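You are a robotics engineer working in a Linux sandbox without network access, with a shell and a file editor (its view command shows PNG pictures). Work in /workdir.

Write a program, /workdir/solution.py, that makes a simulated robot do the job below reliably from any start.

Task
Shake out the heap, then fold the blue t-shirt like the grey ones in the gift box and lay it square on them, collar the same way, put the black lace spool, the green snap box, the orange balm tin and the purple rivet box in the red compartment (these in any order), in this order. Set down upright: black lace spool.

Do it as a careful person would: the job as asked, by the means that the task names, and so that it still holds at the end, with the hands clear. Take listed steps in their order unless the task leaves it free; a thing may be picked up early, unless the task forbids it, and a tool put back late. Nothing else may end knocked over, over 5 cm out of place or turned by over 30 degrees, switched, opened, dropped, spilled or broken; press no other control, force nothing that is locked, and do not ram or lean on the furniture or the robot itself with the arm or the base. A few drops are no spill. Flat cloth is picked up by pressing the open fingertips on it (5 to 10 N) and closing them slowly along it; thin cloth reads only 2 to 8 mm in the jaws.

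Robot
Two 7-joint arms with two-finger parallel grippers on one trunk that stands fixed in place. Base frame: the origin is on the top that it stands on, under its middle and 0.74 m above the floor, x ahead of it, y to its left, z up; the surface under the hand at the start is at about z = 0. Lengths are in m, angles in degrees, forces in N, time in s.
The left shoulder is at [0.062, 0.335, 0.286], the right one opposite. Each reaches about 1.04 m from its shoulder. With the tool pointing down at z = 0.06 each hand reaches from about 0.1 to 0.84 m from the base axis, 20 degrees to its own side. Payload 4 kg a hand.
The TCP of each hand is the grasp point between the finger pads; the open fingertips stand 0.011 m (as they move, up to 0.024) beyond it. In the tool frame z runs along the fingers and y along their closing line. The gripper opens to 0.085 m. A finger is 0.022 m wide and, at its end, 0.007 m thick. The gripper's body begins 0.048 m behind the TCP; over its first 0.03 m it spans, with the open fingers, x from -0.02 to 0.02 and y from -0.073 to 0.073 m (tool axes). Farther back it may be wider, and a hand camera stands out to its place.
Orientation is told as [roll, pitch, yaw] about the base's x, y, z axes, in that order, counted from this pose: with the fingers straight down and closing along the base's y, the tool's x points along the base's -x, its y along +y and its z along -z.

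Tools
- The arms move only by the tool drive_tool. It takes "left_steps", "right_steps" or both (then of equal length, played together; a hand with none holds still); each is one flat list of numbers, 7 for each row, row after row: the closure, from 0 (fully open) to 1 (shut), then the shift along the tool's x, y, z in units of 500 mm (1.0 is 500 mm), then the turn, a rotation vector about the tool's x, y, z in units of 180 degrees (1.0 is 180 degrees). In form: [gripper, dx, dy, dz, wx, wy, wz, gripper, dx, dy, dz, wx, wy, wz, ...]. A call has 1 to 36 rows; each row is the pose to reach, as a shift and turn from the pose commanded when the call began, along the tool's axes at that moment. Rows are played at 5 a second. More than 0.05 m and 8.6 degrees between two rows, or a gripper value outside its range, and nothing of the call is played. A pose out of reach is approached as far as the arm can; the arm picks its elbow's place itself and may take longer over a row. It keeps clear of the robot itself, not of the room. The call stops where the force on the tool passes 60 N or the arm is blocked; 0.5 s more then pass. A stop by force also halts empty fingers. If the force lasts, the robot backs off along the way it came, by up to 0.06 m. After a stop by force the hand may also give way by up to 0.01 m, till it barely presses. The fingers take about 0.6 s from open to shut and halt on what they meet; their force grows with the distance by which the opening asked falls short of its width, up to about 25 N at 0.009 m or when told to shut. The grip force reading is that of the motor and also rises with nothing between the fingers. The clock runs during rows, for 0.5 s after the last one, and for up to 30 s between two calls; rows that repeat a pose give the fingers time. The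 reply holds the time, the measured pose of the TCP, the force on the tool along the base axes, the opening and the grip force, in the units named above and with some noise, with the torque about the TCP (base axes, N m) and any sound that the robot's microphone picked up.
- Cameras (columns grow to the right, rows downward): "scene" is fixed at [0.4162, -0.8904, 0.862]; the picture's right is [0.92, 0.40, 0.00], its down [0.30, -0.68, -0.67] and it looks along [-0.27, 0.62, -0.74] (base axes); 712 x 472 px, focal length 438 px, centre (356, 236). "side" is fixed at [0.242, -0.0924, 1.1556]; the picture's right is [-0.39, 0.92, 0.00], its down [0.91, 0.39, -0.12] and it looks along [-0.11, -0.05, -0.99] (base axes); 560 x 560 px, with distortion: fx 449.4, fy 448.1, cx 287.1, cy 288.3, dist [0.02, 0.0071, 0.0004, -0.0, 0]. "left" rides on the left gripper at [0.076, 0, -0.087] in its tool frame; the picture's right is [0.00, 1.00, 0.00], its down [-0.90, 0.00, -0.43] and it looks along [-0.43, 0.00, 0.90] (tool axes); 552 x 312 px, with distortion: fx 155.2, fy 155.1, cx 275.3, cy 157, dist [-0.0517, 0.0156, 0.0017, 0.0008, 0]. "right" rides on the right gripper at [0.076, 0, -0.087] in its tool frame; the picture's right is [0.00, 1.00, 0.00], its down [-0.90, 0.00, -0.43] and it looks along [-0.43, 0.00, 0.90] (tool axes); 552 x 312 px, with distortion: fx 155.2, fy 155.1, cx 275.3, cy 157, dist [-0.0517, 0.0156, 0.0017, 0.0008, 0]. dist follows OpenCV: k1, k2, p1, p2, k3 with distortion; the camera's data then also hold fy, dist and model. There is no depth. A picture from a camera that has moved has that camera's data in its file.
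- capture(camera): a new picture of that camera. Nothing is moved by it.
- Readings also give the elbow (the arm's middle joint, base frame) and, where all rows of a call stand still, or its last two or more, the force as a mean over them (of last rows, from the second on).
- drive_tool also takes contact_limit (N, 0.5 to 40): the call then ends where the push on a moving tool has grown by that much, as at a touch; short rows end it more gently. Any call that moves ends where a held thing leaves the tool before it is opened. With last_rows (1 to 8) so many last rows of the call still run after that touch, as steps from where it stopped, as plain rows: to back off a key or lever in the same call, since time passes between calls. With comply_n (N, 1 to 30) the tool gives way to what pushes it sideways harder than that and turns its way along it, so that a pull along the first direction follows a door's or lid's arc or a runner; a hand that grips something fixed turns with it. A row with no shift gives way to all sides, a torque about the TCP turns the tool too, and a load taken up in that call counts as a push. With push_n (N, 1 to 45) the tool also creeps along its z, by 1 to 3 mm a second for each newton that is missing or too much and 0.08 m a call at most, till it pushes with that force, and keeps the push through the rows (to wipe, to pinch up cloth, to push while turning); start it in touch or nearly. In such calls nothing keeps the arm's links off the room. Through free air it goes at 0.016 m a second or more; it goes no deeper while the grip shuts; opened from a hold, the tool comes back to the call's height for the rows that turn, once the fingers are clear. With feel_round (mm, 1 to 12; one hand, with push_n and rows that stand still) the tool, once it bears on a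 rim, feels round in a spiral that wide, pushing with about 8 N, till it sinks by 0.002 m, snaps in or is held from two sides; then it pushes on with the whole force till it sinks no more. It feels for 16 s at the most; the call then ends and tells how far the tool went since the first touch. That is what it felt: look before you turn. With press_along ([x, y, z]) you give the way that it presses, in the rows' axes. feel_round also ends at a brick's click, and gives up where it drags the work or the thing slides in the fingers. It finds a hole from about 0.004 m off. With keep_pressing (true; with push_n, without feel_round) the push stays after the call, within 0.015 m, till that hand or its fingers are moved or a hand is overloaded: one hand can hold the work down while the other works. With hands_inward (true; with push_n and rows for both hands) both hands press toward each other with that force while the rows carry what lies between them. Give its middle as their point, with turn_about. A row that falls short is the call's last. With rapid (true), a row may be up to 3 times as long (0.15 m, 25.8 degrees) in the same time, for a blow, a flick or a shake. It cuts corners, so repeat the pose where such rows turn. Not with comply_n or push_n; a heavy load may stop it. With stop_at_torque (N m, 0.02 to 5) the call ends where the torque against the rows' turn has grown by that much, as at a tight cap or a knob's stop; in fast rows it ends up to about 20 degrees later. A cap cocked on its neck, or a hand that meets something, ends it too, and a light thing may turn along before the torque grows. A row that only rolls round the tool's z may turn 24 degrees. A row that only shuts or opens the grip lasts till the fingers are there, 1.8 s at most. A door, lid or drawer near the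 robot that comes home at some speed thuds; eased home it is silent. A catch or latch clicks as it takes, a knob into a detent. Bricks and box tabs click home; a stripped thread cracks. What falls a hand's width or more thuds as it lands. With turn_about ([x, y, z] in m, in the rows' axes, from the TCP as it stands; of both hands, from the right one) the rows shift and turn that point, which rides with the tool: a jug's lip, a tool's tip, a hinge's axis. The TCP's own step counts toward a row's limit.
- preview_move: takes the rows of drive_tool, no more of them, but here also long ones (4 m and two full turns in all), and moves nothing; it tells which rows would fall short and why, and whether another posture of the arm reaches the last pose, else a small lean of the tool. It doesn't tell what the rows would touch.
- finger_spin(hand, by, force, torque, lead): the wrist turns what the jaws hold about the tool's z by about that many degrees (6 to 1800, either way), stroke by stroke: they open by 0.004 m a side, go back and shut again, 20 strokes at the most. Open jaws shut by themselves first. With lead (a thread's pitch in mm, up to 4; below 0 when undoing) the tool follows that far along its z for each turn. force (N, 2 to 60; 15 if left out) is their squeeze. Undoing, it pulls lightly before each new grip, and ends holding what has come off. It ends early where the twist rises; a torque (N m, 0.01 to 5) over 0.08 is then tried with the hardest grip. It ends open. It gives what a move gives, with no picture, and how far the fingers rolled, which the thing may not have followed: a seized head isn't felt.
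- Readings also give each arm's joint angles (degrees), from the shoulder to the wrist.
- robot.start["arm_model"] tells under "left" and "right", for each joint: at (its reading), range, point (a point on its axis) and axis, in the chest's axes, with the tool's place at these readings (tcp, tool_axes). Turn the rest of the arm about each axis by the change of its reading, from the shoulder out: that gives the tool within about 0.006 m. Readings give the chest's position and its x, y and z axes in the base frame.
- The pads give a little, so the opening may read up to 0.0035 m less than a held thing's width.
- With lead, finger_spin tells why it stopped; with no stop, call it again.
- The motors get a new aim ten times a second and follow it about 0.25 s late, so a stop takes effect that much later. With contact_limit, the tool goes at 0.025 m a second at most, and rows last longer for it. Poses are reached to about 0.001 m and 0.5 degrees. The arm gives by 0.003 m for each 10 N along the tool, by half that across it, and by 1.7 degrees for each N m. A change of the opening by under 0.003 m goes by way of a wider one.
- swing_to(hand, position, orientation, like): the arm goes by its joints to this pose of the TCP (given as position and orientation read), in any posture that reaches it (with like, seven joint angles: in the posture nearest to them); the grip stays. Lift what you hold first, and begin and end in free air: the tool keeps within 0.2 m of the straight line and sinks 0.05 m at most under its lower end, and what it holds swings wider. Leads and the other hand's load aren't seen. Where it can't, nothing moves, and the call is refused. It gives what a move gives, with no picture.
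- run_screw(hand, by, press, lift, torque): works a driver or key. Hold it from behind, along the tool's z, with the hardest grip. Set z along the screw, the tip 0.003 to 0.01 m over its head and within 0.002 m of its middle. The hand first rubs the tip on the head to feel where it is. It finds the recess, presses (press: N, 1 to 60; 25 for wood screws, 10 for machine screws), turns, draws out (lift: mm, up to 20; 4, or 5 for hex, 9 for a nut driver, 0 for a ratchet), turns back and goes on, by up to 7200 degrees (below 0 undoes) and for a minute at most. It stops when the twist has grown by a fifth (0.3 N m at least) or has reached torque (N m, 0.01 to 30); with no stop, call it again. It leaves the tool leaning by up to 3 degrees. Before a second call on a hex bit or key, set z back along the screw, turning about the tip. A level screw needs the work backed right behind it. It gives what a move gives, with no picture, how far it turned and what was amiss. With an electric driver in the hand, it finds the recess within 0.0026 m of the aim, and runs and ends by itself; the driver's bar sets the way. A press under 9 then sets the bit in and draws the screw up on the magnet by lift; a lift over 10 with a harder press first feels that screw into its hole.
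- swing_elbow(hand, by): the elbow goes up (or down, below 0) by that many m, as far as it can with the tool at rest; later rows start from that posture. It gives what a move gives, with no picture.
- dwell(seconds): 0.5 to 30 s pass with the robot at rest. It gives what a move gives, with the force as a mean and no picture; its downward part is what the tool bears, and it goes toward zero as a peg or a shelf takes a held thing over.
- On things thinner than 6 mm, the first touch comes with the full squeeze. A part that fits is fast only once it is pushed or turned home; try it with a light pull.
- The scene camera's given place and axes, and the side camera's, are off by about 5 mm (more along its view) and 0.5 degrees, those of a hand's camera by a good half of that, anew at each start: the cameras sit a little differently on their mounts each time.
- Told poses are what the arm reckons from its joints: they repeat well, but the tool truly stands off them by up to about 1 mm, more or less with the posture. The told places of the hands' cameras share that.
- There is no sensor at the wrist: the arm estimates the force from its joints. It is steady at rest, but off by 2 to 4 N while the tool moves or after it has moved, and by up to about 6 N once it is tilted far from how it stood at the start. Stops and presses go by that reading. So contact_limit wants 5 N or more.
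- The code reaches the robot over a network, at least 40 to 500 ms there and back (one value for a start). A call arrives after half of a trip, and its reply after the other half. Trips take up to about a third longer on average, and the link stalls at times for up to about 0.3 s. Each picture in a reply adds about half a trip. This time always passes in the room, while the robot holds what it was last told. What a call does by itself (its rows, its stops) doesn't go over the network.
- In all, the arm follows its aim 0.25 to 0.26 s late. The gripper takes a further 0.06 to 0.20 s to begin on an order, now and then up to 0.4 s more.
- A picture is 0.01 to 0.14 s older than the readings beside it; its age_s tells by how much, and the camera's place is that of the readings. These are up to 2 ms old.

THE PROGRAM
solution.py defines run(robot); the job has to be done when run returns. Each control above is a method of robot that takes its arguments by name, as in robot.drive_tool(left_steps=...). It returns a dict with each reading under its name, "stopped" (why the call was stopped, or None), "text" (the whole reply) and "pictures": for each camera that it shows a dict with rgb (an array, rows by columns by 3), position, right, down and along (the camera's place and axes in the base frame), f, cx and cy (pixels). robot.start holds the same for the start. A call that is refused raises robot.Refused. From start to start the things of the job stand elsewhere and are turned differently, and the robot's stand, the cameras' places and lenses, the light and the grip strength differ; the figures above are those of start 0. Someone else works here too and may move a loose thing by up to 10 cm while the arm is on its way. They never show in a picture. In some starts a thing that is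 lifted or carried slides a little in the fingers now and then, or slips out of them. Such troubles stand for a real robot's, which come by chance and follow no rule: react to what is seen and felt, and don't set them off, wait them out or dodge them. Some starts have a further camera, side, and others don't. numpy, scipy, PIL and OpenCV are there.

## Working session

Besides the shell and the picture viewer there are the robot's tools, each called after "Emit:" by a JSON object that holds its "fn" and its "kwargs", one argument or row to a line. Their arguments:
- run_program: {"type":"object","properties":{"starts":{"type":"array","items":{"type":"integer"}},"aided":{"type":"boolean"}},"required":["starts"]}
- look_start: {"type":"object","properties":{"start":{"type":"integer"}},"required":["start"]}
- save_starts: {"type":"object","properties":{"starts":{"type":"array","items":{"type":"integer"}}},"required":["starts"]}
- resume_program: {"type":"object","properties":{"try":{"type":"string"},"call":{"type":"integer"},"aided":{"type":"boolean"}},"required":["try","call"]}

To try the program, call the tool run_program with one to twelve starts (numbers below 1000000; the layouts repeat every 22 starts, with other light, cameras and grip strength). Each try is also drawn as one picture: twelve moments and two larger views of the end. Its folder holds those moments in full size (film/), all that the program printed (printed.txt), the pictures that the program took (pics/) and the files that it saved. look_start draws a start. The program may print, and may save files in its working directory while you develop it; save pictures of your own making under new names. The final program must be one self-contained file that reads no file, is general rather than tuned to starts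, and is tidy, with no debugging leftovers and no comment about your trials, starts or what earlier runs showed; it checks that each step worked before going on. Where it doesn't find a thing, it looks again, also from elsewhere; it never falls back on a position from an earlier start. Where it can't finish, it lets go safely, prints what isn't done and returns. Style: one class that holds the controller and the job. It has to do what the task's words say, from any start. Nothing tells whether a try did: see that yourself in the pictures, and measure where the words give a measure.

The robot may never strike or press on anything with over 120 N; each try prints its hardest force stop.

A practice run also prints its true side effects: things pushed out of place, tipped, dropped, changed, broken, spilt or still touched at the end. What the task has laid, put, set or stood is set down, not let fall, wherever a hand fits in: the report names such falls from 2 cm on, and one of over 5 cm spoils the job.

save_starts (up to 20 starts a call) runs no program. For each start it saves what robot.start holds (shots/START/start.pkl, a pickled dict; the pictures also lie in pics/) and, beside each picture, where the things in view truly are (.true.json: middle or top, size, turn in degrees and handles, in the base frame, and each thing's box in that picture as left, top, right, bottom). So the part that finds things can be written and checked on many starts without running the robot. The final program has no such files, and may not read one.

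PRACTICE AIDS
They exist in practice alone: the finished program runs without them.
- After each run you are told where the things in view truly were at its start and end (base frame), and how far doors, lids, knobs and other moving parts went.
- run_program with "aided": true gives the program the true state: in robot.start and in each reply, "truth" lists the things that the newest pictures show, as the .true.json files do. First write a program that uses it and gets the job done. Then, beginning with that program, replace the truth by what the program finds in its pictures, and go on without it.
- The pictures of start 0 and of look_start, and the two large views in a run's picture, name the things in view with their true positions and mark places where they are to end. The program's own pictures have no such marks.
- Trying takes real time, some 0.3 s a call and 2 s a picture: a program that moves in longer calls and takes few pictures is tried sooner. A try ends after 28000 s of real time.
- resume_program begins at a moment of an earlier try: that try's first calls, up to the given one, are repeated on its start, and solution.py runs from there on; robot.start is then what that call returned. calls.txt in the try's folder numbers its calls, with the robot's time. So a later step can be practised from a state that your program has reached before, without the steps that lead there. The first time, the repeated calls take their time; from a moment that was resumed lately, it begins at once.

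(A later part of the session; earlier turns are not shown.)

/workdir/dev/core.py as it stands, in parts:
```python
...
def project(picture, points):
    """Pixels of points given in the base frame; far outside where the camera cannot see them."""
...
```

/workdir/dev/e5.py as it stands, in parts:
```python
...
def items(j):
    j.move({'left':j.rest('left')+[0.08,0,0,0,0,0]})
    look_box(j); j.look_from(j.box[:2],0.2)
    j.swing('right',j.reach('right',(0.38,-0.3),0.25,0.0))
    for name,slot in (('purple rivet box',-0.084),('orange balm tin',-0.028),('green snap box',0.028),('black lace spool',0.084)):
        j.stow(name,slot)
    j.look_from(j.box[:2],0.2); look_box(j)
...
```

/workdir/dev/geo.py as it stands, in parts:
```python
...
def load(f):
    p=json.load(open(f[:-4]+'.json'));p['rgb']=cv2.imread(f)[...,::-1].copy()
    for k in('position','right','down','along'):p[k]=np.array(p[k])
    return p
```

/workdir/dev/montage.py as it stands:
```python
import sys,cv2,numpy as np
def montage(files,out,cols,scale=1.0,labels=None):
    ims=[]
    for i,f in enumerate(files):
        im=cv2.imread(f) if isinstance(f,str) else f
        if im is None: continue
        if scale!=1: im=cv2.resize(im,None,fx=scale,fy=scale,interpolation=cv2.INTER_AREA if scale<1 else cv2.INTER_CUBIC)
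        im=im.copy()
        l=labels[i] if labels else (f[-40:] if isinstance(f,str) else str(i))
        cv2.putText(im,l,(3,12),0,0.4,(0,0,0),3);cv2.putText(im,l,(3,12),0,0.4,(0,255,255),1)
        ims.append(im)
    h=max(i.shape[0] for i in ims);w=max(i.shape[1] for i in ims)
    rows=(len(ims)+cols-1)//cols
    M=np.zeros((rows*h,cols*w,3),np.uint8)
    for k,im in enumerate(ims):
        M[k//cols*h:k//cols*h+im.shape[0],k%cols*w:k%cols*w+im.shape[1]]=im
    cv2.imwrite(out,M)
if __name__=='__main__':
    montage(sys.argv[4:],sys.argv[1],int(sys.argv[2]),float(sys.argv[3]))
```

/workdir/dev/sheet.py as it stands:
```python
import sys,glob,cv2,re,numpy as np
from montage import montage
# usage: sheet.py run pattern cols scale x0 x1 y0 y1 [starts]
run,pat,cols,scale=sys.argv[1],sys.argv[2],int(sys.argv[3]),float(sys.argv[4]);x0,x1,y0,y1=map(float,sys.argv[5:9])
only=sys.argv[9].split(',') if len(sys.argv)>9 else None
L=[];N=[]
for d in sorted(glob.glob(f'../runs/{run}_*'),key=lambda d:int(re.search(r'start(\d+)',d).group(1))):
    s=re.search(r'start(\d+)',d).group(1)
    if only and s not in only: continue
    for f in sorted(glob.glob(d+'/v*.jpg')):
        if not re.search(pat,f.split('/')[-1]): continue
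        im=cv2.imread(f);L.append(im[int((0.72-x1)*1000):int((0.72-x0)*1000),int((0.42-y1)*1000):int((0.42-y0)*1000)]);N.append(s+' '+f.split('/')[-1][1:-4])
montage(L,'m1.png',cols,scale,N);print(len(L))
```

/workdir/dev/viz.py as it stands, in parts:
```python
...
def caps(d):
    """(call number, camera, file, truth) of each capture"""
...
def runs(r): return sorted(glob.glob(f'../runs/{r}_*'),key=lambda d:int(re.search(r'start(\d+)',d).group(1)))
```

```bash
cd /workdir; grep -B6 -A8 '^REFUSED' runs/011_start50/log.txt | sed -E 's/ F\[[^]]*\]//g; s/ g[0-9.-]+//g; s/\/[0-9]+ //; s/0\.([0-9]{3})[0-9]*/.\1/g' | cut -c1-220; echo; grep -B32 '^TROUBLE the red' runs/011_start50/log.txt | sed -E 's/ F\[[^]]*\]//g; s/ g[0-9.-]+//g; s/\/[0-9]+ //; s/0\.([0-9]{3})[0-9]*/.\1/g' | cut -c1-110
```

```text
#92 drive t=304.7 | l [.440 .020 .397] [0 0 0] w.084 q[72 37 76 59 -37 107 -12] | r [.338 -.270 .417] [0 0 0] w.085 q[87 32 125 91 153 -107 -146] 
#93 swing t=307.6 | l [.440 .020 .397] [0 0 0] w.084 q[50 26 20 58 -9 98 -32] 
   TEXT left hand out of reach, approached as far as the arm can: row 1
#94 swing t=309.5 | l [.440 .019 .399] [0 0 0] w.084 q[40 25 2 57 -1 98 -38] 
#95 swing t=311.7 | r [.339 -.270 .418] [0 0 0] w.085 q[118 12 125 91 170 -96 -174] 
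   TEXT right hand out of reach, approached as far as the arm can: row 1
REFUSED swing_to it found no way there; nothing moved
#96 cap left [[.266, .085, .002], [.463, .089, .019], [.603, -.262, .001], [.273, -.284, .001]] [.463, -.375, .002] 0.76 .045
#97 cap right [[.266, .085, .002], [.463, .089, .019], [.603, -.262, .001], [.273, -.284, .001]] [.463, -.375, .002] 0.76 .045
SIDE 1 [13, 13, 12, 12, 12, 12, 13, 13, 11, 12, 10, 26, 35, 51, 67, 54, 12, -5, -8]
#98 drive t=316.0 | l [.419 .330 .400] [0 0 0] w.084 q[10 6 12 83 -1 91 2] 
#99 drive t=319.9 | r [.606 -.256 .119] [92 0 -5] w.033 q[32 48 42 79 152 -64 -77] 
#100 drive t=321.1 | r [.606 -.256 .044] [91 0 -5] w.033 q[31 54 38 83 148 -55 -75] 
#101 drive t=322.3 | r [.606 -.255 .026] [91 0 -5] w.033 q[31 56 38 83 147 -54 -74] 
#102 drive t=324.9 | r [.591 -.257 .027] [91 0 -5] w.002 q[32 54 38 87 147 -51 -73] 
pinched [.002]
#103 drive t=328.2 | r [.418 -.258 .039] [92 15 0] w.002 q[16 31 3 136 126 2 -48] 
#104 drive t=331.5 | r [.388 -.258 .130] [92 15 0] w.019 q[58 16 51 137 148 -20 -69] 
#105 drive t=335.6 | l [.439 .020 .400] [0 0 0] w.084 q[39 25 0 57 0 98 -39] | r [.338 -.269 .417] [0 0 0] w.085 q[90 30 124 91 155 -105 -149] 
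#106 swing t=337.7 | r [.338 -.269 .416] [0 0 0] w.085 q[118 12 125 91 170 -96 -173] 
   TEXT right hand out of reach, approached as far as the arm can: row 1
REFUSED swing_to it found no way there; nothing moved
#107 cap left [[.266, .085, .002], [.463, .089, .018], [.421, -0.26, .011], [.273, -.284, .001]] [.463, -.375, .002] 0.73 0.03
#108 cap right [[.266, .085, .002], [.463, .089, .018], [.421, -0.26, .011], [.273, -.284, .001]] [.463, -.375, .002] 0.73 0.03
SIDE 1 [13, 13, 12, 12, 14, 14, 15, 15, 15, 14, 14, 12, 9, 7, 5, 0, -5, -9, -12]
SIDE -1 [91, 87, 85, 83, 83, 81, 81, 79, 79, 77, 79, 119, 129, 126, 122, 120, 114, 74, 16]
#109 drive t=343.3 | l [.280 .076 .122] [-88 0 0] w.033 q[34 22 -19 122 11 38 27] | r [.305 -.306 .121] [92 1 -20] w.032 q[82 34 77 136 159 -40 -78] 
#110 drive t=344.6 | l [.280 .076 .046] [-88 0 0] w.033 q[39 32 -13 126 18 24 21] | r [.305 -.306 .045] [92 1 -20] w.032 q[67 42 56 140 143 -24 -70] 
#111 drive t=346.0 | l [.281 .076 .026] [-88 0 0] w.033 q[41 35 -11 127 19 20 20] | r [.305 -.306 .027] [92 1 -20] w.032 q[63 44 50 140 138 -20 -68] 
#112 drive t=348.5 | l [.296 .076 .026] [-88 0 0] w.003 q[38 36 -11 125 20 20 22] | r [.321 -.305 .028] [92 0 -20] w.003 q[62 45 51 137 139 -23 -68] 
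pinched [.003, .003]
#113 drive t=351.7 | l [.438 .081 .038] [-88 -25 -1] w.003 q[13 56 -24 80 8 68 53] | r [.409 -.299 .039] [92 -29 -1] w.002 q[31 57 46 96 148 -75 -60] 
#114 drive t=354.9 | l [.467 .081 .127] [-88 -25 -1] w.019 q[12 52 -25 70 6 83 54] | r [.438 -.298 .129] [92 -29 -1] w.019 q[31 51 49 87 153 -88 -64] 
#115 drive t=358.6 | l [.440 .019 .396] [0 0 0] w.084 q[37 25 -4 57 2 97 -40] | r [.338 -.268 .418] [0 0 0] w.085 q[92 28 124 91 156 -104 -151] 
#116 swing t=360.4 | r [.338 -.268 .418] [0 0 0] w.085 q[110 16 123 91 166 -97 -168] 
   TEXT right hand out of reach, approached as far as the arm can: row 1
REFUSED swing_to it found no way there; nothing moved
#117 cap left [[.428, 0.09, .021], [.465, .089, .019], [.421, -.258, .011], [.331, -.265, .001]] [0.46, -.373, .002] 0.52 .032
#118 cap right [[.428, 0.09, .021], [.465, .089, .019], [.421, -.258, .011], [.331, -.265, .001]] [0.46, -.373, .002] 0.52 .032
SIDE -1 [-6, -8, -8, -6, -4, -4, -6, -6, -4, -4, -2, 33, 45, 49, 44, 36, 8, -5, -9]
#119 drive t=365.2 | l [.420 .328 .397] [0 0 0] w.084 q[6 6 7 83 0 91 1] 
#120 drive t=368.3 | r [.318 -.231 .120] [88 0 0] w.033 q[71 23 65 134 147 -41 -74] 
#121 drive t=369.6 | r [.318 -.230 .044] [88 0 0] w.033 q[54 34 45 138 124 -28 -54] 
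#122 drive t=370.9 | r [.319 -.230 .026] [88 0 0] w.033 q[50 36 39 139 116 -24 -47] 
#123 drive t=373.3 | r [.334 -.231 .026] [88 0 0] w.002 q[49 37 40 137 119 -26 -48] 
pinched [.002]
#124 drive t=376.6 | r [.498 -.238 0.04] [88 -15 0] w.002 q[36 56 47 90 140 -70 -69] 
#125 drive t=379.2 | r [.528 -.239 .131] [88 -15 0] w.019 q[35 51 51 80 145 -83 -74] 
#126 drive t=383.2 | l [.440 .019 .396] [0 0 0] w.084 q[36 26 -6 57 2 98 -41] | r [.342 -.268 .417] [0 0 0] w.085 q[92 27 122 91 157 -104 -153] 
#127 swing t=385.1 | r [.341 -.268 .417] [0 0 0] w.085 q[114 13 122 91 169 -96 -172] 
   TEXT right hand out of reach, approached as far as the arm can: row 1
REFUSED swing_to it found no way there; nothing moved
#128 cap left [[.443, .086, .022], [.465, .089, .019], [.423, -.259, .009], [.479, -.246, .028]] [0.46, -.373, .002] 0.49 .046
#129 cap right [[.443, .086, .022], [.465, .089, .019], [.423, -.259, .009], [.479, -.246, .028]] [0.46, -.373, .002] 0.49 .046
SIDE -1 [-6, -8, -8, -6, -6, -6, -6, -6, -6, -6, -4, -5, -6, -5, -5, -5, -5, -7, -9]
#130 drive t=392.2 | l [.396 .242 .166] [-148 17 -1] w.035 q[3 8 -16 132 16 24 115] | r [.492 .034 .169] [3 -4 -3] w.036 q[69 79 111 66 95 -117 -176] 
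   TEXT right hand out of reach, approached as far as the arm can: row 19 (row 19: joint 6, 7 at its end (1 is at the shoulder); short by .006 m and 0.0 degrees)
#131 drive t=393.3 | l [.394 .213 .144] [-153 17 -1] w.035 q[12 12 -14 133 27 20 103] | r [.493 .037 .161] [4 -4 -3] w.036 q[69 80 112 66 94 -117 -175] 
   TEXT right hand out of reach, approached as far as the arm can: row 1 (row 1: joint 6, 7 at its end (1 is at the shoulder); short by .019 m and 0.0 degrees)
NOT THERE
#132 drive t=398.1 | l [.439 .020 .399] [0 0 0] w.085 q[41 25 4 57 -2 98 -38] | r [.339 -.271 .419] [0 0 0] w.085 q[81 36 128 91 150 -111 -139] 
#133 swing t=400.7 | r [.339 -.271 .418] [0 0 0] w.085 q[121 11 127 91 171 -96 -174] 
   TEXT right hand out of reach, approached as far as the arm can: row 1
REFUSED swing_to it found no way there; nothing moved
#134 cap left [[.443, .086, .022], [.465, .089, .019], [.423, -.259, .009], [.479, -.246, .028]] [0.46, -.373, .002] 0.49 .046
#135 cap right [[.443, .086, .022], [.465, .089, .019], [.423, -.259, .009], [.479, -.246, .028]] [0.46, -.373, .002] 0.49 .046
#136 drive t=408.3 | l [.394 .203 .157] [-154 22 -1] w.035 q[27 9 -2 135 33 18 96] | r [.498 .045 .162] [3 0 -2] w.036 q[70 83 117 69 90 -117 -176] 
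   TEXT right hand out of reach, approached as far as the arm can: row 20 (row 20: joint 6, 7 at its end (1 is at the shoulder); short by 0.01 m and 0.0 degrees)
#137 drive t=409.5 | l [.393 .176 .131] [-160 23 -1] w.035 q[40 15 6 137 48 13 80] | r [.500 .047 .153] [4 0 -2] w.036 q[70 84 117 69 88 -117 -175] 
   TEXT right hand out of reach, approached as far as the arm can: row 1 (row 1: joint 6, 7 at its end (1 is at the shoulder); short by .022 m and 0.0 degrees)
NOT THERE
#138 drive t=414.8 | l [0.44 0.02 .400] [0 0 0] w.084 q[43 25 7 57 -3 98 -37] | r [.339 -.270 .420] [0 0 0] w.084 q[82 36 127 91 150 -110 -140] 
#139 swing t=417.1 | r [.339 -.270 .419] [0 0 0] w.084 q[116 13 124 91 169 -97 -172] 
   TEXT right hand out of reach, approached as far as the arm can: row 1
REFUSED swing_to it found no way there; nothing moved
#140 cap left [[.443, .086, .022], [.465, .089, .019], [.423, -.259, .009], [.479, -.246, .028]] [0.46, -.373, .002] 0.49 .046
#141 cap right [[.443, .086, .022], [.465, .089, .019], [.423, -.259, .009], [.479, -.246, .028]] [0.46, -.373, .002] 0.49 .046
#142 drive t=424.8 | l [.394 .203 .158] [-154 22 -1] w.036 q[30 9 1 136 32 18 96] | r [.498 .043 .164] [3 0 -3] w.035 q[70 83 117 69 90 -118 -175] 
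   TEXT right hand out of reach, approached as far as the arm can: row 20 (row 20: joint 6, 7 at its end (1 is at the shoulder); short by .011 m and 0.0 degrees)
#143 drive t=425.9 | l [.392 .175 .131] [-160 23 -1] w.036 q[44 15 12 137 44 12 84] | r [.499 .046 .155] [4 0 -2] w.035 q[70 84 118 70 88 -117 -175] 
   TEXT right hand out of reach, approached as far as the arm can: row 1 (row 1: joint 6, 7 at its end (1 is at the shoulder); short by .022 m and 0.0 degrees)
NOT THERE
#144 drive t=431.2 | l [.439 .019 .399] [0 0 0] w.085 q[46 25 13 57 -5 98 -35] | r [.339 -.269 .420] [0 0 0] w.084 q[83 36 127 90 150 -110 -141] 
#145 swing t=433.4 | r [.339 -.268 .421] [0 0 0] w.084 q[112 15 122 90 168 -98 -170] 
   TEXT right hand out of reach, approached as far as the arm can: row 1
REFUSED swing_to it found no way there; nothing moved
#146 cap left [[.443, .086, .022], [.465, .089, .019], [.423, -.259, .009], [.479, -.246, .028]] [0.46, -.373, .002] 0.49 .046
#147 cap right [[.443, .086, .022], [.465, .089, .019], [.423, -.259, .009], [.479, -.246, .028]] [0.46, -.373, .002] 0.49 .046
FOLDED [.461, -.132, -90.0] [.466, .185] .009 9.858
#148 drive t=436.5 | l [.439 .019 .399] [0 0 0] w.085 q[46 25 13 57 -5 98 -35] | r [.339 -.268 .421] [0 0 0] w.084 q[111 15 122 90 168 -98 -170] 
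#149 swing t=437.9 | r [0.34 -.268 .421] [0 0 0] w.084 q[119 12 125 90 171 -96 -174] 
   TEXT right hand out of reach, approached as far as the arm can: row 1
REFUSED swing_to it found no way there; nothing moved
#150 cap left [[.443, .086, .022], [.465, .089, .019], [.423, -.259, .009], [.479, -.246, .028]] [0.46, -.373, .002] 0.49 .046
#151 cap right [[.443, .086, .022], [.465, .089, .019], [.423, -.259, .009], [.479, -.246, .028]] [0.46, -.373, .002] 0.49 .046
STATE 0 misfit .123 open .516 up False missing inf [0.39, -.111, -272.086, 91.717, .023]
#152 drive t=444.7 | l [.421 .328 .401] [0 0 0] w.085 q[20 6 22 83 -2 91 3] 
#153 drive t=448.4 | r [.386 .087 .121] [108 0 -1] w.038 q[81 49 54 85 139 -67 -92] 
#154 drive t=449.8 | r [.386 .087 .045] [108 0 0] w.038 q[79 55 50 89 133 -59 -88] 
#155 drive t=451.1 | r [.386 .087 .027] [108 0 0] w.038 q[79 57 49 89 132 -57 -87] 
#156 drive t=454.7 | r [.387 .087 .028] [108 0 0] w.005 q[79 56 48 89 132 -57 -87] 
--
#162 drive t=473.6 | l [.409 -.477 .049] [-75 9 -34] w.038 q[64 74 -3 34 -6 37 15] 
#163 drive t=475.0 | l [.409 -.476 .028] [-75 9 -34] w.038 q[64 76 -3 34 -6 36 15] 
#164 drive t=477.7 | l [.410 -.480 .025] [-75 9 -34] w0.0 q[64 77 -3 32 -6 36 15] 
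pinched [0.0]
#165 drive t=480.6 | l [.409 -.480 .239] [-75 9 -34] w0.0 q[65 73 0 2 -6 70 11] | r [.448 -.000 .586] [1 35 27] w.001 q[89 45 140 73 97 -109 -176] 
   TEXT left hand out of reach, approached as far as the arm can: row 6 (row 6: joint 4 at its end (1 is at the shoulder); short by 0.02 m and 0.0 degrees)
REFUSED drive_tool row 1 steps farther than a row can; nothing moved
TROUBLE row 1 steps farther than a row can; nothing moved
#166 drive t=482.4 | l [.408 -.479 .249] [-75 9 -34] w0.0 q[65 72 0 1 -6 71 10] | r [.448 -.000 .586] [1 35 27] w.001 q[89 45 140 73 97 -109 -176] 
   TEXT left hand out of reach, approached as far as the arm can: row 1 (row 1: joint 4 at its end (1 is at the shoulder); short by .021 m and 0.0 degrees)
#167 drive t=485.3 | l [.407 -.478 .260] [-75 10 -35] w.051 q[65 72 2 1 -8 72 10] | r [.447 -.001 0.59] [1 35 28] w.050 q[82 48 146 72 87 -117 -175] 
   TEXT right hand out of reach, approached as far as the arm can: row 5 (row 5: joint 6, 7 at its end (1 is at the shoulder); short by .009 m and 0.0 degrees)
NEAT inf
#168 drive t=487.8 | r [.444 -.188 0.36] [1 13 11] w.085 q[79 42 119 99 127 -97 -143] 
   TEXT right hand out of reach, approached as far as the arm can: row 7 (row 7: the arm would meet the other arm; short by .007 m and 1.0 degrees)
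#169 swing t=490.0 | r [.443 -.187 .360] [1 13 11] w.085 q[96 14 99 99 154 -71 -172] 
   TEXT right hand out of reach, approached as far as the arm can: row 1
REFUSED swing_to it found no way there; nothing moved
#170 drive t=491.3 | r [.443 -.187 .360] [1 13 10] w.085 q[96 14 99 99 154 -71 -172] 
   TEXT right hand out of reach, approached as far as the arm can: row 1 (row 1: the arm would meet the other arm; short by .042 m and 2.0 degrees)
#171 cap right [[.618, -0.04, .002], [.526, .028, .041], [.474, .072, .001], [.477, -.049, .013]] [.459, .028, .002] 0.22 .102
#172 drive t=493.0 | l [.407 -.478 .260] [-75 10 -35] w.051 q[65 72 2 1 -8 72 10] 
   TEXT left hand out of reach, approached as far as the arm can: row 1 (row 1: the arm would meet the other arm; short by .042 m and 5.0 degrees)
#173 drive t=494.1 | r [.443 -.187 .360] [1 13 10] w.085 q[96 14 99 99 154 -71 -172] 
   TEXT right hand out of reach, approached as far as the arm can: row 1 (row 1: the arm would meet the other arm; short by .045 m and 4.0 degrees)
#174 swing t=495.2 | r [.443 -.187 .360] [1 13 10] w.085 q[96 14 99 99 154 -71 -172] 
   TEXT right hand out of reach, approached as far as the arm can: row 1
REFUSED swing_to it found no way there; nothing moved
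#175 drive t=496.6 | r [.443 -.187 .360] [1 13 10] w.085 q[96 14 99 99 154 -71 -172] 
   TEXT right hand out of reach, approached as far as the arm can: row 1 (row 1: the arm would meet the other arm; short by .044 m and 2.0 degrees)
#176 cap right [[.618, -0.04, .002], [.526, .028, .041], [.474, .072, .001], [.477, -.049, .013]] [.459, .028, .002] 0.22 .102
#177 drive t=498.3 | r [.443 -.187 .360] [1 13 10] w.085 q[96 14 99 99 154 -71 -172] 
   TEXT right hand out of reach, approached as far as the arm can: row 1 (row 1: the arm would meet the other arm; short by .045 m and 4.0 degrees)
#178 swing t=499.6 | r [.443 -.187 .360] [1 13 10] w.085 q[96 14 99 99 154 -71 -172] 
   TEXT right hand out of reach, approached as far as the arm can: row 1
REFUSED swing_to it found no way there; nothing moved
#179 drive t=501.0 | r [.443 -.187 .360] [1 13 10] w.085 q[96 14 99 99 154 -71 -172] 
   TEXT right hand out of reach, approached as far as the arm can: row 1 (row 1: the arm would meet the other arm; short by .044 m and 2.0 degrees)
#180 cap right [[.618, -0.04, .002], [.526, .028, .041], [.474, .072, .001], [.477, -.049, .013]] [.459, .028, .002] 0.22 .102
#181 drive t=502.7 | r [.443 -.187 .360] [1 13 10] w.085 q[96 14 99 99 154 -71 -172] 
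   TEXT right hand out of reach, approached as far as the arm can: row 1 (row 1: the arm would meet the other arm; short by .045 m and 4.0 degrees)
#182 swing t=503.8 | r [.443 -.187 .360] [1 13 10] w.085 q[96 14 99 99 154 -71 -172] 
   TEXT right hand out of reach, approached as far as the arm can: row 1
REFUSED swing_to it found no way there; nothing moved
#183 drive t=505.1 | r [.443 -.187 .360] [1 13 10] w.085 q[96 14 99 99 154 -71 -172] 
   TEXT right hand out of reach, approached as far as the arm can: row 1 (row 1: the arm would meet the other arm; short by .044 m and 2.0 degrees)
#184 cap right [[.618, -0.04, .002], [.526, .028, .041], [.474, .072, .001], [.477, -.049, .013]] [.459, .028, .002] 0.22 .102
#185 drive t=506.8 | r [.443 -.187 .360] [1 13 10] w.085 q[96 14 99 99 154 -71 -172] 
   TEXT right hand out of reach, approached as far as the arm can: row 1 (row 1: the arm would meet the other arm; short by .041 m and 2.0 degrees)
#186 cap right [[.618, -0.04, .002], [.526, .028, .041], [.474, .072, .001], [.477, -.049, .013]] [.459, .028, .002] 0.22 .102
#187 drive t=508.4 | r [.443 -.187 .360] [1 13 10] w.085 q[96 14 99 99 154 -71 -172] 
   TEXT right hand out of reach, approached as far as the arm can: row 1 (row 1: the arm would meet the other arm; short by .045 m and 4.0 degrees)
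#188 swing t=509.6 | r [.443 -.187 .360] [1 13 10] w.085 q[96 14 99 99 154 -71 -172] 
   TEXT right hand out of reach, approached as far as the arm can: row 1
REFUSED swing_to it found no way there; nothing moved
#189 drive t=511.0 | r [.443 -.187 .360] [1 13 10] w.085 q[96 14 99 99 154 -71 -172] 
   TEXT right hand out of reach, approached as far as the arm can: row 1 (row 1: the arm would meet the other arm; short by .044 m and 2.0 degrees)
#190 cap right [[.618, -0.04, .002], [.526, .028, .041], [.474, .072, .001], [.477, -.049, .013]] [.459, .028, .002] 0.22 .102
#191 drive t=512.9 | r [.443 -.187 .360] [1 13 10] w.085 q[96 14 99 99 154 -71 -172] 
   TEXT right hand out of reach, approached as far as the arm can: row 1 (row 1: the arm would meet the other arm; short by .045 m and 4.0 degrees)
#192 swing t=514.2 | r [.443 -.187 .360] [1 13 10] w.085 q[96 14 99 99 154 -71 -172] 
   TEXT right hand out of reach, approached as far as the arm can: row 1
REFUSED swing_to it found no way there; nothing moved
#193 drive t=515.6 | r [.443 -.187 .360] [1 13 10] w.085 q[96 14 99 99 154 -71 -172] 
   TEXT right hand out of reach, approached as far as the arm can: row 1 (row 1: the arm would meet the other arm; short by .044 m and 2.0 degrees)
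#194 cap right [[.618, -0.04, .002], [.526, .028, .041], [.474, .072, .001], [.477, -.049, .013]] [.459, .028, .002] 0.22 .102
#195 drive t=517.3 | r [.443 -.187 .360] [1 13 10] w.085 q[96 14 99 99 154 -71 -172] 
   TEXT right hand out of reach, approached as far as the arm can: row 1 (row 1: the arm would meet the other arm; short by .045 m and 4.0 degrees)
#196 swing t=518.4 | r [.443 -.187 .360] [1 13 10] w.085 q[96 14 99 99 154 -71 -172] 
   TEXT right hand out of reach, approached as far as the arm can: row 1
REFUSED swing_to it found no way there; nothing moved
#197 drive t=519.8 | r [.443 -.187 .360] [1 13 10] w.085 q[96 14 99 99 154 -71 -172] 
   TEXT right hand out of reach, approached as far as the arm can: row 1 (row 1: the arm would meet the other arm; short by .043 m and 2.0 degrees)
#198 cap right [[.618, -0.04, .002], [.526, .028, .041], [.474, .072, .001], [.477, -.049, .013]] [.459, .028, .002] 0.22 .102
#199 drive t=521.5 | r [.443 -.187 .360] [1 13 10] w.085 q[96 14 99 99 154 -71 -172] 
   TEXT right hand out of reach, approached as far as the arm can: row 1 (row 1: the arm would meet the other arm; short by .045 m and 4.0 degrees)
#200 swing t=522.6 | r [.443 -.187 .360] [1 13 10] w.085 q[96 14 99 99 154 -71 -172] 
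   TEXT right hand out of reach, approached as far as the arm can: row 1
REFUSED swing_to it found no way there; nothing moved
#201 drive t=524.0 | r [.443 -.187 .360] [1 13 10] w.085 q[96 14 99 99 154 -71 -172] 
   TEXT right hand out of reach, approached as far as the arm can: row 1 (row 1: the arm would meet the other arm; short by .044 m and 2.0 degrees)
#202 cap right [[.618, -0.04, .002], [.526, .028, .041], [.474, .072, .001], [.477, -.049, .013]] [.459, .028, .002] 0.22 .102
#203 drive t=525.7 | r [.443 -.187 .360] [1 13 10] w.085 q[96 14 99 99 154 -71 -172] 
   TEXT right hand out of reach, approached as far as the arm can: row 1 (row 1: the arm would meet the other arm; short by .045 m and 4.0 degrees)
#204 swing t=526.8 | r [.443 -.187 .360] [1 13 10] w.085 q[96 14 99 99 154 -71 -172] 
   TEXT right hand out of reach, approached as far as the arm can: row 1
REFUSED swing_to it found no way there; nothing moved
#205 drive t=528.2 | r [.443 -.187 .360] [1 13 10] w.085 q[96 14 99 99 154 -71 -172] 
   TEXT right hand out of reach, approached as far as the arm can: row 1 (row 1: the arm would meet the other arm; short by .044 m and 2.0 degrees)
#206 cap right [[.618, -0.04, .002], [.526, .028, .041], [.474, .072, .001], [.477, -.049, .013]] [.459, .028, .002] 0.22 .102
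#207 drive t=529.8 | r [.443 -.187 .360] [1 13 10] w.085 q[96 14 99 99 154 -71 -172] 
   TEXT right hand out of reach, approached as far as the arm can: row 1 (row 1: the arm would meet the other arm; short by .044 m and 6.0 degrees)
#208 cap right [[.618, -0.04, .002], [.526, .028, .041], [.474, .072, .001], [.477, -.049, .013]] [.459, .028, .002] 0.22 .102
#209 drive t=531.6 | r [.443 -.187 .360] [1 13 10] w.085 q[96 14 99 99 154 -71 -172] 
   TEXT right hand out of reach, approached as far as the arm can: row 1 (row 1: the arm would meet the other arm; short by .045 m and 4.0 degrees)
#210 swing t=532.7 | r [.443 -.187 .360] [1 13 10] w.085 q[96 14 99 99 154 -71 -172] 
   TEXT right hand out of reach, approached as far as the arm can: row 1
REFUSED swing_to it found no way there; nothing moved
#211 drive t=534.1 | r [.443 -.187 .360] [1 13 10] w.085 q[96 14 99 99 154 -71 -172] 
   TEXT right hand out of reach, approached as far as the arm can: row 1 (row 1: the arm would meet the other arm; short by .044 m and 2.0 degrees)
#212 cap right [[.618, -0.04, .002], [.526, .028, .041], [.474, .072, .001], [.477, -.049, .013]] [.459, .028, .002] 0.22 .102
#213 drive t=535.8 | r [.443 -.187 .360] [1 13 10] w.085 q[96 14 99 99 154 -71 -172] 
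   TEXT right hand out of reach, approached as far as the arm can: row 1 (row 1: the arm would meet the other arm; short by .045 m and 4.0 degrees)
#214 swing t=537.0 | r [.443 -.187 .360] [1 13 10] w.085 q[96 14 99 99 154 -71 -172] 
   TEXT right hand out of reach, approached as far as the arm can: row 1
REFUSED swing_to it found no way there; nothing moved
#215 drive t=538.4 | r [.443 -.187 .360] [1 13 10] w.085 q[96 14 99 99 154 -71 -172] 
   TEXT right hand out of reach, approached as far as the arm can: row 1 (row 1: the arm would meet the other arm; short by .044 m and 2.0 degrees)
#216 cap right [[.618, -0.04, .002], [.526, .028, .041], [.474, .072, .001], [.477, -.049, .013]] [.459, .028, .002] 0.22 .102
#217 drive t=541.1 | r [.385 .009 .350] [0 2 2] w.085 q[86 57 116 76 118 -118 -176] 
   TEXT right hand out of reach, approached as far as the arm can: row 6 (row 6: joint 6, 7 at its end (1 is at the shoulder); short by .042 m and 3.0 degrees)
#218 cap right [[.618, -0.04, .002], [.526, .028, .041], [.474, .072, .001], [.477, -.049, .013]] [.459, .028, .002] 0.22 .102
#219 drive t=544.0 | r [.428 -.227 .251] [0 1 1] w.085 q[70 49 105 104 132 -92 -140] 
   TEXT right hand out of reach, approached as far as the arm can: row 7 (row 7: the arm would meet the other arm; short by .039 m and 0.0 degrees)
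#220 swing t=545.6 | r [.428 -.226 .251] [0 1 0] w.085 q[72 37 93 104 142 -80 -151] 
   TEXT right hand out of reach, approached as far as the arm can: row 1
REFUSED swing_to it found no way there; nothing moved
#221 drive t=547.1 | r [.428 -.226 .251] [0 1 0] w.085 q[72 37 93 104 141 -80 -151] 
   TEXT right hand out of reach, approached as far as the arm can: row 1 (row 1: the arm would meet the other arm; short by .041 m and 0.0 degrees)
#222 cap right [[.618, -0.04, .002], [.526, .028, .041], [.474, .072, .001], [.477, -.049, .013]] [.459, .028, .002] 0.22 .102
#223 drive t=548.7 | r [.428 -.226 .251] [0 1 0] w.085 q[72 37 93 104 141 -80 -151] 
   TEXT right hand out of reach, approached as far as the arm can: row 1 (row 1: the arm would meet the other arm; short by .042 m and 0.0 degrees)
#224 cap right [[.618, -0.04, .002], [.526, .028, .041], [.474, .072, .001], [.477, -.049, .013]] [.459, .028, .002] 0.22 .102
#225 drive t=550.7 | r [.381 -.177 .265] [0 -2 0] w.085 q[84 39 99 105 142 -86 -157] 
   TEXT right hand out of reach, approached as far as the arm can: row 2 (row 2: the arm would meet the other arm; short by .019 m and 1.0 degrees)
#226 cap right [[.618, -0.04, .002], [.526, .028, .041], [.474, .072, .001], [.477, -.049, .013]] [.459, .028, .002] 0.22 .102
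#227 drive t=552.5 | r [.392 -.201 .255] [0 -2 0] w.085 q[79 38 97 106 142 -84 -154] 
   TEXT right hand out of reach, approached as far as the arm can: row 1 (row 1: the arm would meet the other arm; short by .007 m and 0.0 degrees)
#228 swing t=553.7 | r [.392 -.201 .255] [0 -2 0] w.085 q[80 36 95 106 144 -82 -156] 
   TEXT right hand out of reach, approached as far as the arm can: row 1
REFUSED swing_to it found no way there; nothing moved
#229 drive t=555.1 | r [.392 -.201 .255] [0 -2 0] w.085 q[80 36 95 106 144 -82 -156] 
   TEXT right hand out of reach, approached as far as the arm can: row 1 (row 1: the arm would meet the other arm; short by .042 m and 0.0 degrees)
#230 cap right [[.618, -0.04, .002], [.526, .028, .041], [.474, .072, .001], [.477, -.049, .013]] [.459, .028, .002] 0.22 .102
#231 drive t=556.9 | r [.392 -.201 .255] [0 -2 0] w.085 q[80 36 95 106 144 -82 -156] 
   TEXT right hand out of reach, approached as far as the arm can: row 1 (row 1: the arm would meet the other arm; short by .038 m and 1.0 degrees)
#232 swing t=558.1 | r [.392 -.201 .255] [0 -2 0] w.085 q[80 36 95 106 144 -82 -156] 
   TEXT right hand out of reach, approached as far as the arm can: row 1
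REFUSED swing_to it found no way there; nothing moved
#233 drive t=559.5 | r [.392 -.201 .255] [0 -2 0] w.085 q[80 36 95 106 144 -82 -156] 
   TEXT right hand out of reach, approached as far as the arm can: row 1 (row 1: the arm would meet the other arm; short by .042 m and 0.0 degrees)
#234 cap right [[.618, -0.04, .002], [.526, .028, .041], [.474, .072, .001], [.477, -.049, .013]] [.459, .028, .002] 0.22 .102
TROUBLE the red compartment is not to be seen
#235 drive t=561.8 | l [.408 -.477 .261] [-75 10 -35] w.085 q[65 72 2 1 -8 72 10] | r [.392 -.201 .255] [0 -2 0] w.085 q[80 36 95 106 144 -82 -156] 
   TEXT left hand out of reach, approached as far as the arm can: row 1 (row 1: the arm would meet the other arm; short by .043 m and 3.0 degrees) right hand out of reach, approached as far as the arm can: row 1 (row 1: 
#236 drive t=562.9 | r [.392 -.201 .255] [0 -2 0] w.085 q[80 36 95 106 144 -82 -156] 
   TEXT right hand out of reach, approached as far as the arm can: row 1 (row 1: the arm would meet the other arm; short by .038 m and 1.0 degrees)
#237 swing t=564.0 | r [.392 -.201 .255] [0 -2 0] w.085 q[80 36 95 106 144 -82 -156] 
   TEXT right hand out of reach, approached as far as the arm can: row 1
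REFUSED swing_to it found no way there; nothing moved
#238 drive t=565.5 | r [.392 -.201 .255] [0 -2 0] w.085 q[80 36 95 106 144 -82 -156] 
   TEXT right hand out of reach, approached as far as the arm can: row 1 (row 1: the arm would meet the other arm; short by .042 m and 0.0 degrees)
#239 cap right [[.618, -0.04, .002], [.526, .028, .041], [.474, .072, .001], [.477, -.049, .013]] [.459, .028, .002] 0.22 .102
TRUTH [{'name': 'blue t-shirt', 'centre': [.482, -.011, 0.03], 'corners': [[.493, -.118, .006], [.651, -0.09, .011], [.484, .088, .012], [0.38, .062, .003]], 'top_z': .102, 'own_corners': [[.618, -0.04, .002], [.526, .02

   TEXT right hand out of reach, approached as far as the arm can: row 6 (row 6: joint 6, 7 at its end (1 is a
#218 cap right [[.618, -0.04, .002], [.526, .028, .041], [.474, .072, .001], [.477, -.049, .013]] [.459, .028,
#219 drive t=544.0 | r [.428 -.227 .251] [0 1 1] w.085 q[70 49 105 104 132 -92 -140] 
   TEXT right hand out of reach, approached as far as the arm can: row 7 (row 7: the arm would meet the other 
#220 swing t=545.6 | r [.428 -.226 .251] [0 1 0] w.085 q[72 37 93 104 142 -80 -151] 
   TEXT right hand out of reach, approached as far as the arm can: row 1
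REFUSED swing_to it found no way there; nothing moved
#221 drive t=547.1 | r [.428 -.226 .251] [0 1 0] w.085 q[72 37 93 104 141 -80 -151] 
   TEXT right hand out of reach, approached as far as the arm can: row 1 (row 1: the arm would meet the other 
#222 cap right [[.618, -0.04, .002], [.526, .028, .041], [.474, .072, .001], [.477, -.049, .013]] [.459, .028,
#223 drive t=548.7 | r [.428 -.226 .251] [0 1 0] w.085 q[72 37 93 104 141 -80 -151] 
   TEXT right hand out of reach, approached as far as the arm can: row 1 (row 1: the arm would meet the other 
#224 cap right [[.618, -0.04, .002], [.526, .028, .041], [.474, .072, .001], [.477, -.049, .013]] [.459, .028,
#225 drive t=550.7 | r [.381 -.177 .265] [0 -2 0] w.085 q[84 39 99 105 142 -86 -157] 
   TEXT right hand out of reach, approached as far as the arm can: row 2 (row 2: the arm would meet the other 
#226 cap right [[.618, -0.04, .002], [.526, .028, .041], [.474, .072, .001], [.477, -.049, .013]] [.459, .028,
#227 drive t=552.5 | r [.392 -.201 .255] [0 -2 0] w.085 q[79 38 97 106 142 -84 -154] 
   TEXT right hand out of reach, approached as far as the arm can: row 1 (row 1: the arm would meet the other 
#228 swing t=553.7 | r [.392 -.201 .255] [0 -2 0] w.085 q[80 36 95 106 144 -82 -156] 
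   TEXT right hand out of reach, approached as far as the arm can: row 1
REFUSED swing_to it found no way there; nothing moved
#229 drive t=555.1 | r [.392 -.201 .255] [0 -2 0] w.085 q[80 36 95 106 144 -82 -156] 
   TEXT right hand out of reach, approached as far as the arm can: row 1 (row 1: the arm would meet the other 
#230 cap right [[.618, -0.04, .002], [.526, .028, .041], [.474, .072, .001], [.477, -.049, .013]] [.459, .028,
#231 drive t=556.9 | r [.392 -.201 .255] [0 -2 0] w.085 q[80 36 95 106 144 -82 -156] 
   TEXT right hand out of reach, approached as far as the arm can: row 1 (row 1: the arm would meet the other 
#232 swing t=558.1 | r [.392 -.201 .255] [0 -2 0] w.085 q[80 36 95 106 144 -82 -156] 
   TEXT right hand out of reach, approached as far as the arm can: row 1
REFUSED swing_to it found no way there; nothing moved
#233 drive t=559.5 | r [.392 -.201 .255] [0 -2 0] w.085 q[80 36 95 106 144 -82 -156] 
   TEXT right hand out of reach, approached as far as the arm can: row 1 (row 1: the arm would meet the other 
#234 cap right [[.618, -0.04, .002], [.526, .028, .041], [.474, .072, .001], [.477, -.049, .013]] [.459, .028,
TROUBLE the red compartment is not to be seen
```

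```bash
cd /workdir; cat > dev/sq.sh <<'E'
sed -E 's/ F\[[^]]*\]//g; s/ [gw][0-9.-]+//g; s/ t=[0-9./]+ //; s/0\.([0-9]{2})[0-9]*/.\1/g; s/drive//' | cut -c1-${1:-150}
E
grep -E '^#(8[2-9]|9[01]) ' runs/011_start50/log.txt | grep -v cap | sh dev/sq.sh; cd dev; python3 sheet.py 011 'state' 7 0.42 0.1 0.72 -0.5 0.3 51,52; python3 - <<'E'
import cv2
im=cv2.imread('m1.png');h=im.shape[0]//5;cv2.imwrite('m1.png',cv2.vconcat([im[:h*2],im[h*3:]]))
E
```

```text
#82  | l [.58 .09 .12] [-180 0 0] q[20 46 -8 73 7 62 151] | r [.27 .09 .12] [0 0 0] q[42 39 -33 95 25 54 -85] 
#83  | l [.43 .01 .39] [0 0 0] q[58 27 34 58 -14 99 -29] | r [.34 -.27 .41] [0 0 0] q[-11 -3 -21 89 -1 94 -10] 
#86  | l [.60 .08 .11] [-88 0 0] q[29 49 11 67 -8 65 69] | r [.60 -.29 .12] [92 0 -10] q[-7 47 -30 78 35 66 61] 
#87  | l [.60 .08 .04] [-88 0 0] q[29 54 9 71 -9 56 70] | r [.60 -.29 .04] [92 0 -10] q[-6 53 -27 82 38 57 57] 
#88  | l [.60 .08 .02] [-88 0 0] q[29 56 10 71 -10 54 71] | r [.60 -.29 .02] [92 0 -10] q[-6 55 -26 82 39 55 56] 
#89  | l [.59 .08 .02] [-88 0 0] q[30 54 10 75 -10 51 70] | r [.59 -.29 .02] [92 0 -10] q[-6 53 -26 86 39 53 54] 
#90  | l [.44 .07 .03] [-88 45 2] q[88 56 44 133 -15 -21 37] | r [.50 -.29 .03] [92 30 1] q[38 46 46 137 48 -36 31] 
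#91  | l [.41 .07 .12] [-88 45 1] q[102 43 60 136 -14 -7 43] | r [.47 -.29 .12] [92 30 1] q[38 22 42 138 67 -15 19] 
30
```

View /workdir/dev/m1.png

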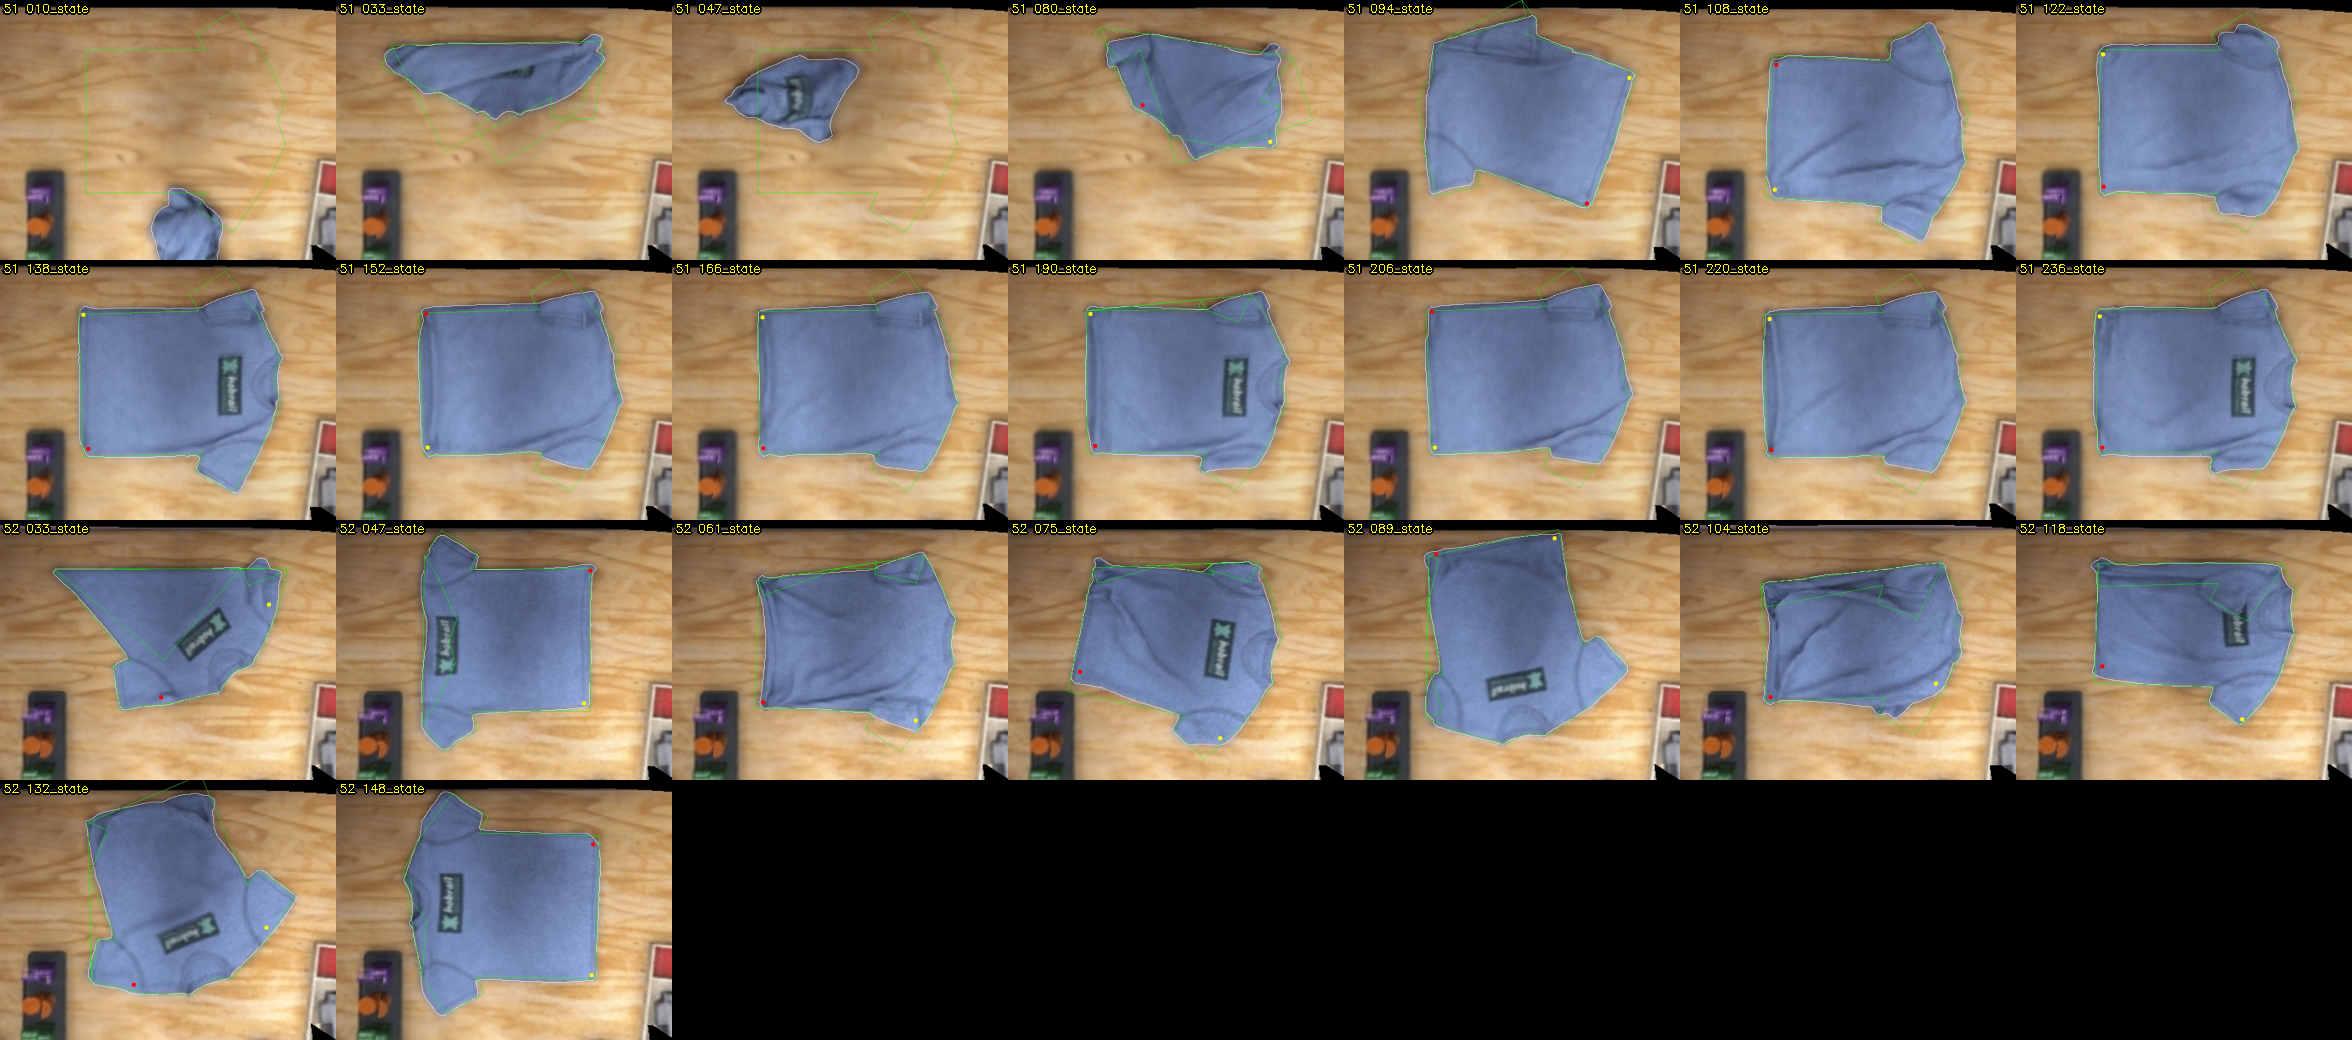

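```bash
cd /workdir/dev; cat > t42.py <<'E'
from viz import *
L=[];N=[]
for s,n in ((51,108),(51,122),(51,138),(51,152),(51,220),(49,0)):
    d=f'../runs/011_start{s}'
    if not n: n=int(glob.glob(d+'/v*flat.jpg')[0].split('/')[-1][1:4])
    c=[c for c in caps(d) if c[0]==n][0];p=load(c[2]);u,v=C.project(p,[0.43,-0.33,0]).astype(int)
    L.append(cv2.resize(p['rgb'][max(v-75,0):v+75,u-40:u+40,::-1],None,fx=3,fy=3,interpolation=cv2.INTER_CUBIC));N.append(f'{s} {n}')
montage(L,'m1.png',6,1.0,N)
import collections
G=collections.defaultdict(list)
for d in runs('010')+runs('011'):
    if d.endswith('50'): continue
    for l in open(d+'/log.txt'):
        for h,p,o,q in re.findall(r'\| ([lr]) \[([^]]*)\] \[([^]]*)\][^|]*? q\[([^]]*)\]',l):
            p,o,q=(np.array(v.split(),float) for v in (p,o,q))
            if q[5]<16 or abs(q[4])>80: G[(h,round(p[0]/0.15),round(p[1]/0.2),round(p[2]/.4),round(o[1]/40),round(o[2]/40))].append([*p*100,*o,q[4],q[5]])
for k,v in sorted(G.items()):
    v=np.array(v);print(k[0],len(v),np.median(v[:,:6],0).round().astype(int),'q5',int(v[:,6].min()),int(v[:,6].max()),'q6',int(v[:,7].min()),int(v[:,7].max()))
E
python3 t42.py
```

```text
l 1 [ 34 -14   4   0  27  -7] q5 -6 -6 q6 15 15
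l 37 [  36    9    3 -176   10   -2] q5 -11 76 q6 -12 15
l 6 [  36    9    3 -178   25   -2] q5 56 65 q6 -22 -14
l 9 [  36   10    3 -177   10   -2] q5 -5 69 q6 -12 12
l 1 [  38    8    3 -175   20   -1] q5 78 78 q6 -3 -3
l 58 [ 44   7   8 -88  45   1] q5 -41 57 q6 -27 2
l 1 [62  8  3  0 20 -9] q5 2 2 q6 14 14
r 2 [ 18 -59  31   0   0   0] q5 161 170 q6 -83 -70
r 8 [ 20 -11   3  30   0   0] q5 15 33 q6 10 15
r 21 [19 -9  3 48  0  0] q5 13 28 q6 10 15
r 5 [ 34 -51   6 -12 -39   8] q5 155 161 q6 -88 -80
r 1 [ 33 -51  14   0   0   0] q5 137 137 q6 -57 -57
r 3 [ 35 -62  23   0   0   0] q5 142 145 q6 -77 -73
r 17 [ 33 -32   3  94   0   0] q5 -29 23 q6 10 15
r 45 [ 29 -17   3  14   0   0] q5 -13 42 q6 8 15
r 1 [ 36 -25   3  74  38 -35] q5 -20 -20 q6 5 5
r 2 [ 43 -85  11  -1   0   0] q5 127 128 q6 -86 -78
r 1 [ 43 -84  23   0   0   0] q5 131 131 q6 -97 -97
r 1 [ 52 -60   7 -90   0   0] q5 -81 -81 q6 96 96
r 2 [ 38 -51  23   0   0   0] q5 145 145 q6 -73 -73
r 10 [ 46 -31   8  89  19   0] q5 -18 8 q6 -7 13
r 16 [ 48 -30  13  90  25   1] q5 -48 54 q6 -22 5
r 1 [ 42 -50  40   0   0   0] q5 154 154 q6 -99 -99
r 30 [ 41 -27   4  90  10   0] q5 -19 60 q6 -13 14
r 3 [ 43 -19   3  71  17  47] q5 76 84 q6 -26 -16
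r 1 [ 38 -25   4  78  25 -24] q5 -15 -15 q6 1 1
r 26 [ 49 -29   4  93  25   2] q5 -28 52 q6 -28 7
r 1 [ 68 -20   3 162  29  -9] q5 48 48 q6 15 15
```

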